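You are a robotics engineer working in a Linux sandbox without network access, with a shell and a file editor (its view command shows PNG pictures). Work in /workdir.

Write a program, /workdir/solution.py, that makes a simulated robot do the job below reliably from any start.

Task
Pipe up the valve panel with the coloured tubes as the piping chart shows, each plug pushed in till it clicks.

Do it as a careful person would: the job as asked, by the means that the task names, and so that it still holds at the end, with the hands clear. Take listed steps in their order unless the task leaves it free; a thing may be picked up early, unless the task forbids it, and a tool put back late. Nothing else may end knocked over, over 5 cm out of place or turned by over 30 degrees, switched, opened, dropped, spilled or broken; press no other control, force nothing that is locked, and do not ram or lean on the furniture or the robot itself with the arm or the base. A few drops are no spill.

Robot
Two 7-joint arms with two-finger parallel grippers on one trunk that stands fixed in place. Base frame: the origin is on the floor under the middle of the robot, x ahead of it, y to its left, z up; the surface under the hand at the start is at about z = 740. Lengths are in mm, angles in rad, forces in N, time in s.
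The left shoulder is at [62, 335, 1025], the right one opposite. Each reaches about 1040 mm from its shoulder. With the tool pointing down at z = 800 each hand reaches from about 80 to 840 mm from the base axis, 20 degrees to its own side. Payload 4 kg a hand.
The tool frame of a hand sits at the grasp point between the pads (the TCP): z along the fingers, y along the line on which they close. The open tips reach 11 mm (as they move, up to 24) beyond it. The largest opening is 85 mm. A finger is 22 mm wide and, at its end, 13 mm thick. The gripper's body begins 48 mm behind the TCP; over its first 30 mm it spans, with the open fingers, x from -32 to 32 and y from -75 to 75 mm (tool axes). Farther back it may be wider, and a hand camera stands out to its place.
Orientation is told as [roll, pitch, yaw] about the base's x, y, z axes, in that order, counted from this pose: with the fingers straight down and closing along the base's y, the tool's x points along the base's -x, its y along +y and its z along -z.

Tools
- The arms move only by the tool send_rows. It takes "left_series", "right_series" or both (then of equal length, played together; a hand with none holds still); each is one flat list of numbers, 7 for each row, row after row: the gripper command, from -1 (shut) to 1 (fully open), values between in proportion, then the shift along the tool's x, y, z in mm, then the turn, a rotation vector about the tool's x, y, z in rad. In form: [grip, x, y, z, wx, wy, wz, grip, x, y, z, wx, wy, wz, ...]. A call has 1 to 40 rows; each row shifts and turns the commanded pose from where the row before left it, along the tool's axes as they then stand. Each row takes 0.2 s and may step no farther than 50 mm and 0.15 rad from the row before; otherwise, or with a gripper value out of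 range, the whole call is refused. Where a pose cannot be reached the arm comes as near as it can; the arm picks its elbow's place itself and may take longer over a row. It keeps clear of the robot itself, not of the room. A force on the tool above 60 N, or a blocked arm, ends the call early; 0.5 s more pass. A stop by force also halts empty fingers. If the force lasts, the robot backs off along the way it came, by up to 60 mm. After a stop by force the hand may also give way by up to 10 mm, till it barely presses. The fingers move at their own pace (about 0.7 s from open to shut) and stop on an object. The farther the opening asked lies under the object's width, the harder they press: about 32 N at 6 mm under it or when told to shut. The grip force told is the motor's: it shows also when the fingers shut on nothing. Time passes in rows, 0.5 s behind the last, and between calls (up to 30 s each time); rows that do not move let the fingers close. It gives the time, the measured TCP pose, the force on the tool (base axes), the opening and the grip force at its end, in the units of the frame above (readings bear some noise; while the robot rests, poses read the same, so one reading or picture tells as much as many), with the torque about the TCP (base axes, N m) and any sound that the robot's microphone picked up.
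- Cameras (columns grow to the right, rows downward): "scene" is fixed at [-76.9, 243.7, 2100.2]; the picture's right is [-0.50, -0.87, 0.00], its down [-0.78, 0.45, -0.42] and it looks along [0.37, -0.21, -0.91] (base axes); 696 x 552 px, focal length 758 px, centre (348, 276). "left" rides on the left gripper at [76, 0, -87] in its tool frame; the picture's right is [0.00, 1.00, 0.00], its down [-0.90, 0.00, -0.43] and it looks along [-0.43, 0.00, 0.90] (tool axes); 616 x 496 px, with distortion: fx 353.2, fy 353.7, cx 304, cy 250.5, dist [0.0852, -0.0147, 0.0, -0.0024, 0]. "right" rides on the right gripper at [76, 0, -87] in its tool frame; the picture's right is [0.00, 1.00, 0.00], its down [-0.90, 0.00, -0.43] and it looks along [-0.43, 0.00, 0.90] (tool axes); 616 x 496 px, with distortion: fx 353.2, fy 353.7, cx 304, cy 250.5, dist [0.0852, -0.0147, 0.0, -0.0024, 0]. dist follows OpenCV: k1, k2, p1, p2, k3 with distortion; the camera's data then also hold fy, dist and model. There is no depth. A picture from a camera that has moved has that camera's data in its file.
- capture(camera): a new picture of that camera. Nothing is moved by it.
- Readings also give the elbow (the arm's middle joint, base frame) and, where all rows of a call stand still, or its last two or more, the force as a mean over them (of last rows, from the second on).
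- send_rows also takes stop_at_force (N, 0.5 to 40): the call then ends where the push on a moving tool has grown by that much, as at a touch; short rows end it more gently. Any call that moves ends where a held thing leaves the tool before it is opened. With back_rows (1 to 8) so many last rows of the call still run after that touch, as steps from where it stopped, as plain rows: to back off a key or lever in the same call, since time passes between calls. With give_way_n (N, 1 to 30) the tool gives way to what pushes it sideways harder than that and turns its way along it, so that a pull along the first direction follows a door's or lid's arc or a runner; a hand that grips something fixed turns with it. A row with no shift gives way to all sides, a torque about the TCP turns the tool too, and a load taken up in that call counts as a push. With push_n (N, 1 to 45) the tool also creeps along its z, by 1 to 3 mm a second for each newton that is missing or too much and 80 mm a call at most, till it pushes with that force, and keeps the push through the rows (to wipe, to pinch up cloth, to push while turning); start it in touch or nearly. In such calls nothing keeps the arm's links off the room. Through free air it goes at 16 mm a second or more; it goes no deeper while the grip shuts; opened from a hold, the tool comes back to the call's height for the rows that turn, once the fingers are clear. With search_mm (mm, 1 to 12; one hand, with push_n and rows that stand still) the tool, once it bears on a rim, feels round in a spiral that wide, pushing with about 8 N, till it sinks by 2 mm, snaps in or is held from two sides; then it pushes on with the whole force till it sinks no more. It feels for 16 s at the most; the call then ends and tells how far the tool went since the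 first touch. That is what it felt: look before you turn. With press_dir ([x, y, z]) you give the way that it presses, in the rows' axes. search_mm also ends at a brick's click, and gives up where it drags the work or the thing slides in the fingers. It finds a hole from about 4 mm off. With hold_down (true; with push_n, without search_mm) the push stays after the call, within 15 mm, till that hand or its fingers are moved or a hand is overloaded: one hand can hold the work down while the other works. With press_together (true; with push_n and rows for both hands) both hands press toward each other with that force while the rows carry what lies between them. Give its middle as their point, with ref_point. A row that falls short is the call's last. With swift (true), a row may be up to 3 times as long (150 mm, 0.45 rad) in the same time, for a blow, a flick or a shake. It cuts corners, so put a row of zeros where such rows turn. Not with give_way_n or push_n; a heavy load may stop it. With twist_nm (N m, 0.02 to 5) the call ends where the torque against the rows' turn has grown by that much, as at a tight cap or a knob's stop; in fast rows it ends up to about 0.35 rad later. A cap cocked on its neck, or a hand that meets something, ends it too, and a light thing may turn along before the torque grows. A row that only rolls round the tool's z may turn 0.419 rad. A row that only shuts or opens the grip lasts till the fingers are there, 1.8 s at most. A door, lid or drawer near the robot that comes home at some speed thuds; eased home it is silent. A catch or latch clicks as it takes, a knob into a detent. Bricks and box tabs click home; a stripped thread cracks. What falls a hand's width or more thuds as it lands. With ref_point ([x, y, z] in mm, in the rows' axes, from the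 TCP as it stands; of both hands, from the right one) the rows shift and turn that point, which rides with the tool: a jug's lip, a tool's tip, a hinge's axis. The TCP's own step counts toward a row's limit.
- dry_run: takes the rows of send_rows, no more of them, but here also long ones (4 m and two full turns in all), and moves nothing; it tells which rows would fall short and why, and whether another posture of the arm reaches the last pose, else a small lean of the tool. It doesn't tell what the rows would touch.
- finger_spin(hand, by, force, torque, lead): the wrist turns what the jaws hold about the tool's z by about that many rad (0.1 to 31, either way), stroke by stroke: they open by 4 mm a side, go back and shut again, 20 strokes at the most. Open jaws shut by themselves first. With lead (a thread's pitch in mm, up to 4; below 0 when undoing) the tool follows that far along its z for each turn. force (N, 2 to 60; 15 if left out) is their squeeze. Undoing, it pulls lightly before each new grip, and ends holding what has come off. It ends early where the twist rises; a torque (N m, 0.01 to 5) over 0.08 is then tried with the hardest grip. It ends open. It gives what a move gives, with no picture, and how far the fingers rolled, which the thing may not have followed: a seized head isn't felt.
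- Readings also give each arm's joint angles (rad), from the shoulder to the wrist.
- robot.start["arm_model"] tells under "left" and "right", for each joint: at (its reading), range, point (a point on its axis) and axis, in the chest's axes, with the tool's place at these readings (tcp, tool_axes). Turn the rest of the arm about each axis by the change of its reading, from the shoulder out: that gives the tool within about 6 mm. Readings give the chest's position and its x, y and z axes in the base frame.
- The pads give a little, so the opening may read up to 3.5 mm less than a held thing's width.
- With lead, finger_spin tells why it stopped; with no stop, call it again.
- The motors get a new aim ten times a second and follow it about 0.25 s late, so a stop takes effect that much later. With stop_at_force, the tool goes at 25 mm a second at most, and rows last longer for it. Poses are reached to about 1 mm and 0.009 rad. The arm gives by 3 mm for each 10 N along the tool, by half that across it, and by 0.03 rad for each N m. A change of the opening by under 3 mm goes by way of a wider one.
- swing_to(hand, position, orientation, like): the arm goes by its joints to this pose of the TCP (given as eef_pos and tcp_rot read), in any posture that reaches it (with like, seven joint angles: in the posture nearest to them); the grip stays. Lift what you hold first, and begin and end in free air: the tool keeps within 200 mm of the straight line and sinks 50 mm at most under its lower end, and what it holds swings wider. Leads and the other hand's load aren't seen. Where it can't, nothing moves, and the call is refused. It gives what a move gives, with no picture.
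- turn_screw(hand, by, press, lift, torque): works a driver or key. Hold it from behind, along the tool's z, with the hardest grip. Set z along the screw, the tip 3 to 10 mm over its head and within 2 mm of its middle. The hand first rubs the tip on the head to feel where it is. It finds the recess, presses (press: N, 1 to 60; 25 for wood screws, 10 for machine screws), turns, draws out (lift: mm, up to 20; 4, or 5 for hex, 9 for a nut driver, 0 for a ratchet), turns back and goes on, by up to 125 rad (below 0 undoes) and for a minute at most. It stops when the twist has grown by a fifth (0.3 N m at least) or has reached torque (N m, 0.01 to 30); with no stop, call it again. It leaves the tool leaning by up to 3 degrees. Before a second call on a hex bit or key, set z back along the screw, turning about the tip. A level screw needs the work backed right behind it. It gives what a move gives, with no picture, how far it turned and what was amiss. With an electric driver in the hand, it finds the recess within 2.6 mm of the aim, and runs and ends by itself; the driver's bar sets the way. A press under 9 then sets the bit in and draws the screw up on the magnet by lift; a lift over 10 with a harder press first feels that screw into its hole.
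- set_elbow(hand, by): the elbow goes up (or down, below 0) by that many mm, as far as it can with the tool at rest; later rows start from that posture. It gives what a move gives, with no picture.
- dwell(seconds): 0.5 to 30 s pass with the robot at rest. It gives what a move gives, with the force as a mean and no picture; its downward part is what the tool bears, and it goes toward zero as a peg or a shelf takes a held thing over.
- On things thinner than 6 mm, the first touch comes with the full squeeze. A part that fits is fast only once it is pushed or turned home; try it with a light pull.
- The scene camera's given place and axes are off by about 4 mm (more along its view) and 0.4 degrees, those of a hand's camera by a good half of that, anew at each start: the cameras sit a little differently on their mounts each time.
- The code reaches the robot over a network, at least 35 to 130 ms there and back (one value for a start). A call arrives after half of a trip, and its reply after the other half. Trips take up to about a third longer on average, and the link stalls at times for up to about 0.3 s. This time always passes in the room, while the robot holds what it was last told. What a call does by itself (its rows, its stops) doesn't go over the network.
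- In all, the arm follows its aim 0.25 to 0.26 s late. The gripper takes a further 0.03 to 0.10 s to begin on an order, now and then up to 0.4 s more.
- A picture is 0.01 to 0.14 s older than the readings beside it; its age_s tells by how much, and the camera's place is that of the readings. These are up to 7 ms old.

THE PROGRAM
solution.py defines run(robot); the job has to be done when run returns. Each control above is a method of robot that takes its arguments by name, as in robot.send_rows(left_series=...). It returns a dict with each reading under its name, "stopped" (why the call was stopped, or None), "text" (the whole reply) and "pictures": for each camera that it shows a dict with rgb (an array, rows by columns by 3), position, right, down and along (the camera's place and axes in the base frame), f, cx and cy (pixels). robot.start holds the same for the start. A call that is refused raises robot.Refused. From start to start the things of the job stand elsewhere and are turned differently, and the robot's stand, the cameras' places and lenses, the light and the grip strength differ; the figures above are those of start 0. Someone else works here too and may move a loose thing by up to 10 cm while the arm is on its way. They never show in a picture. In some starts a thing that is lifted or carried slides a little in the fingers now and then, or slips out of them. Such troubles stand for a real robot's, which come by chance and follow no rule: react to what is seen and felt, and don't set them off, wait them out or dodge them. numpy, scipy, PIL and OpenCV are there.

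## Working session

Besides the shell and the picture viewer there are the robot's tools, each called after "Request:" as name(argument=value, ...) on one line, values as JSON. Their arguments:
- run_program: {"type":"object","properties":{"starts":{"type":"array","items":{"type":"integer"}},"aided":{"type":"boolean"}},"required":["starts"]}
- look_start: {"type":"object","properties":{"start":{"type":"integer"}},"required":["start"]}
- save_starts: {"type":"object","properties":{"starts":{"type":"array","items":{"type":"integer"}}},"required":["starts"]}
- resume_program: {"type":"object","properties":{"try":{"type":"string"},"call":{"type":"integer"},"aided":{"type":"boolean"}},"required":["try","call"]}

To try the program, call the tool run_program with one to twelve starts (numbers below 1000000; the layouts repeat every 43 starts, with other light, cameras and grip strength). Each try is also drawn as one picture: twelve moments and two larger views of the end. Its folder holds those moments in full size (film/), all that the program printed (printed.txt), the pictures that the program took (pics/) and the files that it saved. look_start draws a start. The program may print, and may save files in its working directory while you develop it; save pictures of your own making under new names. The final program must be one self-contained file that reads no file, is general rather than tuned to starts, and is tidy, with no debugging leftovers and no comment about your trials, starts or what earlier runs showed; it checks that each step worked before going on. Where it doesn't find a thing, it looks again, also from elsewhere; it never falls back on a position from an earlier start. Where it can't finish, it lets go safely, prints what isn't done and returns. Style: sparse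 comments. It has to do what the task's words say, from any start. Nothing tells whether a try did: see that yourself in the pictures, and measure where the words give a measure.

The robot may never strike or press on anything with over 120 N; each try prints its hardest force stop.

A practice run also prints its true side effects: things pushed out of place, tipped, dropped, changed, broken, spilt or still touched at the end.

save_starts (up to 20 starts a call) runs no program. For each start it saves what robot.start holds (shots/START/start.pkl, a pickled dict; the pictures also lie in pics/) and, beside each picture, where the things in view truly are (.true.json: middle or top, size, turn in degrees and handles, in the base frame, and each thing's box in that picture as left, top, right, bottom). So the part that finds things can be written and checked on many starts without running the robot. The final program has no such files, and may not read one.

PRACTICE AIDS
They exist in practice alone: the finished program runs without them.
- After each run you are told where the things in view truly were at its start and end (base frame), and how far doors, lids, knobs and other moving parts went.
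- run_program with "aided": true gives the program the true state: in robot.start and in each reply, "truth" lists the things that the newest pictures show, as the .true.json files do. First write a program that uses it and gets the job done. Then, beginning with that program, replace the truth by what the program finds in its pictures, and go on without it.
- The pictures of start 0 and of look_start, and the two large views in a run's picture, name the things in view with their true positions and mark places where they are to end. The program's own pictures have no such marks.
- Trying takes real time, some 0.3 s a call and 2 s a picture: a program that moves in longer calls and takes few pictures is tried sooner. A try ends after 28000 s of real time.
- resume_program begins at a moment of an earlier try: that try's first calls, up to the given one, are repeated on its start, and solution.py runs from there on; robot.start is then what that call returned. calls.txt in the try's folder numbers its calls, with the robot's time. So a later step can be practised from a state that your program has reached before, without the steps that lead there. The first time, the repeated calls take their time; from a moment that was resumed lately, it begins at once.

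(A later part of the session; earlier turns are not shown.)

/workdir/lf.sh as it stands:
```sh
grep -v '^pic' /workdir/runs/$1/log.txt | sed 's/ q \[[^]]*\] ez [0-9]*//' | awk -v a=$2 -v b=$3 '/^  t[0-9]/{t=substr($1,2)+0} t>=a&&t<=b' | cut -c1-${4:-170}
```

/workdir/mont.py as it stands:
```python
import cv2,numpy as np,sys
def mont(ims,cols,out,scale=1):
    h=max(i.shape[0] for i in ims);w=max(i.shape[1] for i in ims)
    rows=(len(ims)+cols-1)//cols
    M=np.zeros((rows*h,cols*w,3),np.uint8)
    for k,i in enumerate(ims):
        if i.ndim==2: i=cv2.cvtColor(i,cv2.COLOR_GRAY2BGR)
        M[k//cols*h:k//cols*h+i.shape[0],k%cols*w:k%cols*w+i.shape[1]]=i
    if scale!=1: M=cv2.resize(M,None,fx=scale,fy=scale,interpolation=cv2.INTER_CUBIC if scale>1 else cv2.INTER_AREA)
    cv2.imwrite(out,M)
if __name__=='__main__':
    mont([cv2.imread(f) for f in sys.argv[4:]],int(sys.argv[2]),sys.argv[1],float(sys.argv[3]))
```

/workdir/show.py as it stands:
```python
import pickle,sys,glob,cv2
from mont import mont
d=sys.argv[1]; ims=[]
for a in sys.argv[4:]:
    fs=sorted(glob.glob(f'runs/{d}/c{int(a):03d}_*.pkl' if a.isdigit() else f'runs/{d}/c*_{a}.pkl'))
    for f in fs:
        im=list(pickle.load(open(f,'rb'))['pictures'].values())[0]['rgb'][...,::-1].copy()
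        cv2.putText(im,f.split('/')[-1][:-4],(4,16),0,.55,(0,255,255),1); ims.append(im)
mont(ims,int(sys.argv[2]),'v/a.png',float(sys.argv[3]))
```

```bash
cd /workdir && f() { grep -v '^pic' runs/$1/log.txt | awk -v a=$2 -v b=$3 '/^  t[0-9]/{t=substr($1,2)+0} t>=a&&t<=b' | sed 's/ F \[[^]]*\]//' | cut -c1-${4:-330}; }; f 044_start71 150 197 | grep -v '   tip' | tail -32; echo; f 044_start71 255 266;  echo; f 044_start71 885 897; echo; f 044_start71 1785 1794
```

```text
  t159.8 l [630.4, -230.2, 885.8] [-82, 45] o 14.1 q [0.5, 1.0, -0.1, 1.0, -0.8, 0.7, -1.7] ez 1243
  t162.1 l [631.2, -234.1, 839.9] [-82, 45] o 14.1 q [0.5, 1.1, -0.1, 1.0, -0.9, 0.7, -1.7] ez 1218
  t163.2 l [631.4, -233.3, 839.9] [-82, 45] o 14.1 q [0.5, 1.1, -0.1, 1.0, -0.9, 0.7, -1.7] ez 1218
gauge tip [-5.04, -7.4, 10.18] grip [-0.6, -6.16, 33.43] turn -9 [[1.9, -0.8, 1], [0.8, 0.5, 5]] [0.92, 0.49, 0.28, 0.78] 
  t165.2 l [636.0, -225.6, 838.8] [-82, 45] o 14.1 q [0.5, 1.1, -0.1, 1.0, -0.9, 0.7, -1.7] ez 1218
  t166.3 l [636.5, -225.4, 838.6] [-82, 45] o 14.1 q [0.5, 1.1, -0.1, 1.0, -0.9, 0.7, -1.7] ez 1218
gauge tip [0.87, 0.15, 8.46] grip [-0.63, -5.4, 34.05] turn -8 [[-0.3, 0.5, 1], [0.8, 0.5, 5]] [0.93, 0.43, 0.3, 0.77] 
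  t168.5 l [634.8, -226.1, 840.3] [-82, 45] o 14.1 q [0.5, 1.1, -0.1, 1.0, -0.9, 0.7, -1.7] ez 1218
  t170.3 l [635.2, -227.6, 830.1] [-82, 45] o 14.1 q [0.5, 1.1, -0.1, 1.0, -0.9, 0.7, -1.6] ez 1211
  t171.8 l [635.4, -226.9, 829.2] [-82, 45] o 14.1 q [0.5, 1.1, -0.1, 1.0, -0.9, 0.7, -1.6] ez 1211
  t173.2 l [635.9, -226.7, 829.1] [-82, 45] o 14.1 q [0.5, 1.1, -0.1, 1.0, -0.9, 0.7, -1.6] ez 1212
  t174.7 l [637.0, -225.8, 826.2] [-82, 45] o 14.0 q [0.5, 1.1, -0.1, 1.0, -0.9, 0.7, -1.6] ez 1213
  t176.1 l [637.7, -225.9, 826.2] [-82, 45] o 14.0 q [0.5, 1.1, -0.1, 1.0, -0.9, 0.7, -1.6] ez 1209
  t177.5 l [637.7, -225.8, 825.7] [-82, 46] o 14.0 q [0.5, 1.1, -0.1, 1.0, -0.9, 0.7, -1.6] ez 1211
  t178.9 l [637.7, -225.8, 825.4] [-82, 46] o 14.0 q [0.5, 1.1, -0.1, 1.0, -0.9, 0.7, -1.6] ez 1210
  t180.4 l [637.3, -224.6, 825.5] [-82, 46] o 14.0 q [0.5, 1.1, -0.1, 1.0, -0.9, 0.6, -1.6] ez 1210
  t181.8 l [638.2, -225.3, 822.8] [-82, 46] o 14.0 q [0.5, 1.1, -0.1, 1.0, -0.9, 0.6, -1.6] ez 1209
  t183.2 l [638.3, -225.3, 822.3] [-82, 46] o 14.0 q [0.5, 1.1, -0.1, 1.0, -0.9, 0.6, -1.6] ez 1208
  t184.6 l [637.5, -223.7, 824.3] [-82, 46] o 14.0 q [0.5, 1.1, -0.1, 1.0, -0.9, 0.6, -1.6] ez 1205
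  t186.1 l [637.5, -223.6, 824.2] [-83, 47] o 14.0 q [0.5, 1.1, -0.2, 1.0, -0.9, 0.6, -1.6] ez 1208
INSERT left []
  t187.3 l [634.4, -220.2, 822.9] [-82, 45] o 13.4 q [0.5, 1.1, -0.1, 1.1, -0.9, 0.6, -1.6] ez 1214
  t188.4 l [634.4, -220.2, 822.9] [-82, 45] o 13.4 q [0.5, 1.1, -0.1, 1.1, -0.9, 0.6, -1.6] ez 1214
gauge tip [2.77, 4.74, 0.15] grip [2.09, -1.69, 24.51] turn -28 [[1.2, -4.1, 1], [0.8, 0.5, 5]] [0.79, 0.0, 0.0, 0.0] 
  t192.8 l [630.6, -220.8, 842.8] [-82, 45] o 13.2 q [0.5, 1.1, -0.1, 1.0, -0.9, 0.7, -1.6] ez 1224
  t195.5 l [634.3, -241.2, 842.7] [-82, 20] o 13.2 q [0.7, 1.4, 0.5, 0.1, -0.7, 1.4, -2.4] ez 1098
  t196.6 l [634.4, -241.3, 842.6] [-82, 20] o 13.2 q [0.7, 1.4, 0.5, 0.1, -0.7, 1.4, -2.4] ez 1096
gauge tip [0.83, -0.42, 6.39] grip [1.87, -1.57, 30.92] turn -24 [[0.4, -0.8, 1], [0.8, 0.5, 5]] [0.94, 0.24, 0.72, 0.66] 
NOREACH left [634.0, -243.0, 846.0] [-82.0, 17.0] left hand would fall short: row 1 (row 1: joint 4 at its end (1 is at the shoulder); short by 4.0 mm and 0.035 rad; no clear posture reaches the last 
SETBACK t197 a move did not get there [13.2, 13.2]
NOREACH left [634.0, -241.0, 1040.0] [-82.0, 20.0] right [506.0, -156.0, 1040.0] [-22.0, 45.0] left hand would fall short: row 2, 3, 4, 5, 6, 7 (row 2: joint 4 at its end (1 is at the shoulder); short by 12.0 mm and 0.0 rad; no clear posture rea
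SOUND t199 heard: thud

  t255.1 r [380.1, 104.1, 859.2] [-18, 57] o 44.3 q [1.2, 1.0, -0.3, 1.4, 1.2, 1.5, 0.8] ez 1254
  t256.2 l [486.4, 94.9, 1061.6] [-92, 33] o 13.2 q [0.6, 0.4, 0.6, 1.6, -0.8, 1.4, -1.3] ez 1413
hanging [443.34, 76.9, 839.22] tilt 14 [0.69, 0.87, 0.86] [0.0, 0.71, 0.8] 
GRASP tilt 14 twist 16 off 6
  t261.8 r [426.1, 85.9, 858.4] [-18, 57] o 44.3 q [1.2, 1.0, -0.3, 1.5, 1.2, 1.4, 0.8] ez 1262
  t263.0 r [425.9, 86.0, 858.4] [-18, 57] o 13.1 q [1.2, 1.0, -0.3, 1.5, 1.2, 1.4, 0.8] ez 1262
  t265.8 l [533.7, 82.1, 998.5] [-82, 17] o 13.2 q [0.7, 0.5, 0.7, 1.5, -0.7, 1.2, -1.6] ez 1388
  t265.8 r [404.5, 85.2, 991.3] [-22, 45] o 13.1 q [1.1, 0.7, -0.4, 1.5, 1.0, 1.4, 1.0] ez 1358
NOREACH left [634.0, -243.0, 1000.0] [-82.0, 17.0] right [507.0, -156.0, 990.0] [-22.0, 45.0] left hand would fall short: row 6, 7, 8 (row 6: joint 4 at its end (1 is at the shoulder); short by 24.0 mm and 0.0 rad; no clear posture reaches the 
SETBACK t266 a move did not get there [13.2, 13.1]

  t885.6 l [477.6, 329.5, 1079.5] [-80, 45] o 24.0 q [-0.5, 0.4, 0.1, 1.6, -0.7, 1.5, -1.0] ez 1419 stops so far: 1
  t889.5 r [501.6, -420.0, 1080.5] [-20, 25] o 23.9 q [-0.5, 0.1, -0.3, 1.8, 0.1, 0.9, 2.9] ez 1446 stops so far: 1
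  t894.6 l [527.6, -106.4, 1081.7] [-182, -20] o 24.0 q [0.8, 0.6, -0.2, 0.9, 0.4, 1.4, -0.9] ez 1361 stops so far: 1
  t895.8 l [527.8, -106.3, 1083.2] [-182, -20] o 24.0 q [0.8, 0.6, -0.2, 0.9, 0.4, 1.4, -0.9] ez 1361 stops so far: 1
FOLLOW 9 9 [None, None, None, None, None, 'red', None, None, None, None, 'red', 'red']
NOREACH left [628.0, -141.0, 849.0] [-82.0, 45.0] left hand would fall short: row 4, 5, 6, 7 (row 4: joint 4 at its end (1 is at the shoulder); short by 14.0 mm and 0.227 rad; another posture of the a
SETBACK t896 a move did not get there [24.0, 23.9]

  t1786.2 r [502.1, -419.4, 1080.0] [-20, 25] o 23.8 q [-0.3, 0.1, -0.2, 1.8, 0.1, 0.9, 2.9] ez 1445 stops so far: 1
  t1791.5 l [544.3, -97.8, 1079.5] [-188, -20] o 23.8 q [0.6, 0.7, -0.4, 0.9, 0.5, 1.4, -0.9] ez 1356 stops so far: 1
  t1792.6 l [544.2, -97.6, 1079.6] [-188, -20] o 23.8 q [0.6, 0.7, -0.4, 0.9, 0.5, 1.4, -0.9] ez 1356 stops so far: 1
FOLLOW 2 2 ['yellow', None, 'blue', 'blue', None, 'red', 'yellow', 'yellow', 'blue', 'blue', 'red', 'red']
NOREACH left [671.0, 81.0, 849.0] [-88.0, 45.0] left hand would fall short: row 5, 6 (row 5: joint 4, 6 at its end (1 is at the shoulder); short by 12.0 mm and 0.122 rad; another posture of the arm 
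SETBACK t1793 a move did not get there [23.8, 23.8]
  t1794.0 l [544.2, -97.6, 1079.5] [-188, -20] o 29.5 q [0.6, 0.7, -0.4, 0.9, 0.5, 1.4, -0.9] ez 1356 stops so far: 1
```

```bash
cd /workdir && sh lf.sh 044_start65 2040 2180 190 | grep -E '^(gauge|INSERT|   tip|GRASP)' | awk '/^   tip/{printf "%s ", $4; o=1; next} {if(o)print ""; o=0; print}'; echo; sh lf.sh 044_start65 660 796 190 | grep -E '^(gauge|INSERT|   tip|GRASP)' | awk '/^   tip/{printf "%s ", $4; o=1; next} {if(o)print ""; o=0; print}'; grep -v '^  t' runs/044_start65/log.txt | grep -B12 'SETBACK t2178' | grep pic;  grep -v '^  t' runs/044_start65/log.txt | grep -B22 'SETBACK t795' | grep pic
```

```text
gauge tip [-0.34, -0.25, 12.92] grip [0.7, -1.29, 26.93] turn -6 [[-0.5, -1.5, 1], [-1.7, -1.2, 5]] [0.85, 0.89, 0.02, 0.67] 
0.8] -1.4] -2.4] -4.2] -7.0] -8.4] -8.8] -9.9] -12.9] 
INSERT left ['snap']
gauge tip [2.23, 1.12, 14.8] grip [3.15, 0.99, 25.28] turn -2 [[-3.5, 0.8, 1], [-0.8, -0.7, 1]] [0.86, 0.86, 0.18, 0.71] 
gauge tip [-0.91, -0.35, 10.69] grip [-1.59, -1.39, 27.69] turn 19 [[-2.3, 0.6, 7], [-0.7, -0.7, 1]] [0.75, 0.93, 0.34, 0.63] 
gauge tip [-0.02, -2.29, 7.72] grip [-0.57, -2.24, 29.31] turn 4 [[1.0, 2.0, 7], [-0.7, -0.7, 1]] [0.8, 0.94, 0.04, 0.13] 
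0.4] -1.8] -1.9] -2.3] -3.8] 
INSERT right []
gauge tip [1.76, -2.52, 12.26] grip [0.34, -4.15, 30.67] turn 3 [[3.7, 4.7, 7], [-0.8, -0.8, 1]] [0.85, 0.96, 0.02, 0.17] 
gauge tip [-0.95, 4.73, 10.68] grip [-0.35, -2.12, 29.06] turn 24 [[-2.2, 0.1, 7], [-0.7, -0.7, 1]] [0.79, 0.82, 0.04, 0.02] 
gauge tip [-1.28, -0.69, 9.4] grip [0.07, -0.73, 28.38] turn 4 [[-0.7, -0.7, 1]] [0.68, 0.78, 0.06, 0.19] 
-0.4] -1.6] -1.8] -2.2] -4.3] -5.0] -4.4] -6.4] -6.9] 
INSERT right []
gauge tip [-8.16, -3.41, -5.39] grip [1.71, -4.27, 21.97] turn 6 [[2.0, 3.7, 7], [-0.7, -0.7, 1]] [0.76, 0.57, 0.12, 0.0] 
gauge tip [3.23, 2.31, 15.64] grip [-0.72, -2.39, 24.41] turn 3 [[-0.8, -0.7, 1]] [0.66, 0.81, 0.04, 0.0] 
gauge tip [-0.56, 0.2, 10.5] grip [-1.79, -1.64, 22.8] turn 20 [[-0.7, -0.7, 1]] [0.52, 0.81, 0.24, 0.0] 
5.1] 5.1] 
INSERT right []
gauge tip [0.17, 1.0, 12.56] grip [-1.06, -1.49, 22.53] turn 17 [[-0.7, -0.7, 1]] [0.48, 0.81, 0.1, 0.0] 
2.7] 2.5] 2.5] 
INSERT right []
gauge tip [0.07, -0.04, 11.68] grip [-0.74, -1.98, 23.06] turn 1 [[-0.7, -0.8, 1]] [0.59, 0.8, 0.1, 0.0] 
3.1] 3.0] 3.0] 
INSERT right []
gauge tip [3.57, 1.59, 14.08] grip [-1.71, -1.1, 25.51] turn -1 [[-0.8, -0.7, 1]] [0.63, 0.83, 0.14, 0.0] 
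gauge tip [0.52, -0.52, 8.55] grip [-1.5, -1.64, 25.45] turn 12 [[-0.8, -0.6, 1]] [0.59, 0.86, 0.16, 0.0] 
3.3] 3.1] 3.0] 
INSERT right []

GRASP tilt 58 twist 60 off 0
gauge tip [-1.88, 1.48, 15.49] grip [0.79, -0.77, 24.6] turn 4 [[0.4, -0.2, 1], [-3.9, 1.7, 1]] [0.76, 0.86, 0.0, 0.75] 
gauge tip [-1.54, 0.2, 10.69] grip [0.3, -0.83, 25.66] turn 1 [[-0.6, -0.2, 1], [-1.5, -1.2, 1]] [0.76, 0.82, 0.0, 0.73] 
0.8] -2.0] -1.6] 
INSERT left []
gauge tip [-0.14, 1.13, 12.61] grip [0.43, 1.13, 25.1] turn 4 [[0.0, -2.4, 1], [-2.1, 1.3, 1]] [0.75, 0.86, 0.0, 0.75] 
3.4] 1.5] -0.4] -0.4] 
INSERT left []
gauge tip [-2.48, 0.48, 12.89] grip [0.93, 0.84, 25.97] turn 5 [[1.1, -3.0, 1], [-2.4, 1.5, 1]] [0.78, 0.88, 0.0, 0.76] 
gauge tip [-0.73, -0.01, 9.78] grip [0.1, 0.44, 26.0] turn 2 [[-0.8, -0.3, 1], [-2.3, 1.4, 1]] [0.78, 0.85, 0.0, 0.73] 
1.0] -0.6] 1.1] 1.1] 
INSERT left []
gauge tip [-3.0, 0.81, 12.39] grip [0.26, -1.78, 25.68] turn 3 [[-0.4, -0.1, 1], [-4.1, 2.6, 1]] [0.74, 0.86, 0.0, 0.74] 
gauge tip [-1.1, 0.22, 11.01] grip [-0.23, -0.98, 25.04] turn 1 [[1.0, -2.4, 1], [0.5, 0.4, 1]] [0.79, 0.81, 0.0, 0.7] 
1.1] -0.0] -0.1] 1.2] 
INSERT left []
gauge tip [0.05, 0.68, 14.07] grip [0.44, -1.01, 25.39] turn 3 [[1.1, -0.1, 1], [0.6, 0.3, 1]] [0.78, 0.81, 0.0, 0.73] 
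2.3] 0.6] 0.3] 0.3] 
INSERT left []
gauge tip [-0.88, 1.21, 13.57] grip [0.81, -1.22, 25.65] turn 4 [[0.4, -1.5, 1], [-1.1, 0.8, 1]] [0.83, 0.81, 0.0, 0.75] 
1.2] 0.1] 0.1] 
INSERT left []
pic c315_right_g
pic c316_left_g
pic c317_right_g
pic c318_left_g
pic c115_right_g
pic c116_left_g
pic c117_right_g
pic c118_left_g
pic c119_right_g
```

```bash
cd /workdir && python3 show.py 044_start65 3 0.8 116 117 118 298 317 318;  sh lf.sh 044_start65 690 722 190 | grep -v gauge
```

```text
  t690.9 l [368.2, 92.9, 1042.3] [-88, 33] F [-0.07, 0.16, -0.31] o 13.0
hanging [410.21, 77.35, 842.84] tilt 58 [0.91, 0.91, 0.9] [0.77, 0.71, 0.73] 
GRASP tilt 58 twist 60 off 0
  t696.1 r [394.0, 65.2, 857.7] [-39, 38] F [0.4, -0.1, -0.3] o 44.5
  t697.5 r [393.9, 65.3, 857.5] [-39, 38] F [-0.22, -0.15, 0.09] o 14.8
  t701.1 l [407.6, 137.9, 1063.1] [-88, 33] F [0.6, -0.4, -0.4] o 13.0
  t701.1 r [395.2, 76.4, 895.7] [-13, 45] F [0.1, -0.2, -1.0] o 14.8
  t703.7 l [497.4, 94.6, 991.7] [-78, 45] F [-0.5, 0.3, 0.0] o 13.0
  t703.7 r [369.6, 76.6, 993.0] [-15, 45] F [-0.4, -0.4, -0.1] o 14.8
  t707.2 l [598.5, -83.4, 990.1] [-78, 45] F [-1.4, 0.2, 0.3] o 13.0
  t707.2 r [469.3, -15.0, 989.2] [-18, 45] F [0.3, -0.3, -0.2] o 14.8
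  t709.8 l [596.2, -82.0, 885.6] [-78, 45] F [-1.7, -0.1, 1.2] o 12.7
  t709.8 r [469.1, -17.0, 912.0] [-18, 45] F [0.6, 0.0, -0.2] o 14.8
  t711.0 l [596.2, -82.1, 885.6] [-78, 45] F [-1.06, 0.44, 0.66] o 12.7
  t713.3 l [596.5, -82.1, 839.8] [-78, 45] F [-4.8, 2.5, 4.7] o 12.7
  t714.4 l [596.9, -82.5, 840.0] [-78, 45] F [-4.76, 2.49, 3.67] o 12.7
  t716.2 l [597.2, -82.8, 835.8] [-78, 45] F [-4.7, 3.3, 4.7] o 12.7
  t717.4 l [597.1, -82.7, 835.6] [-78, 45] F [-5.67, 3.0, 5.02] o 12.7
  t719.0 l [598.7, -84.1, 833.7] [-78, 45] F [-5.4, 2.7, 6.6] o 12.7
  t720.9 l [598.0, -83.8, 825.6] [-78, 45] F [-6.52, 3.41, 6.76] o 12.7
   tip [0, 0, 0.8]
```

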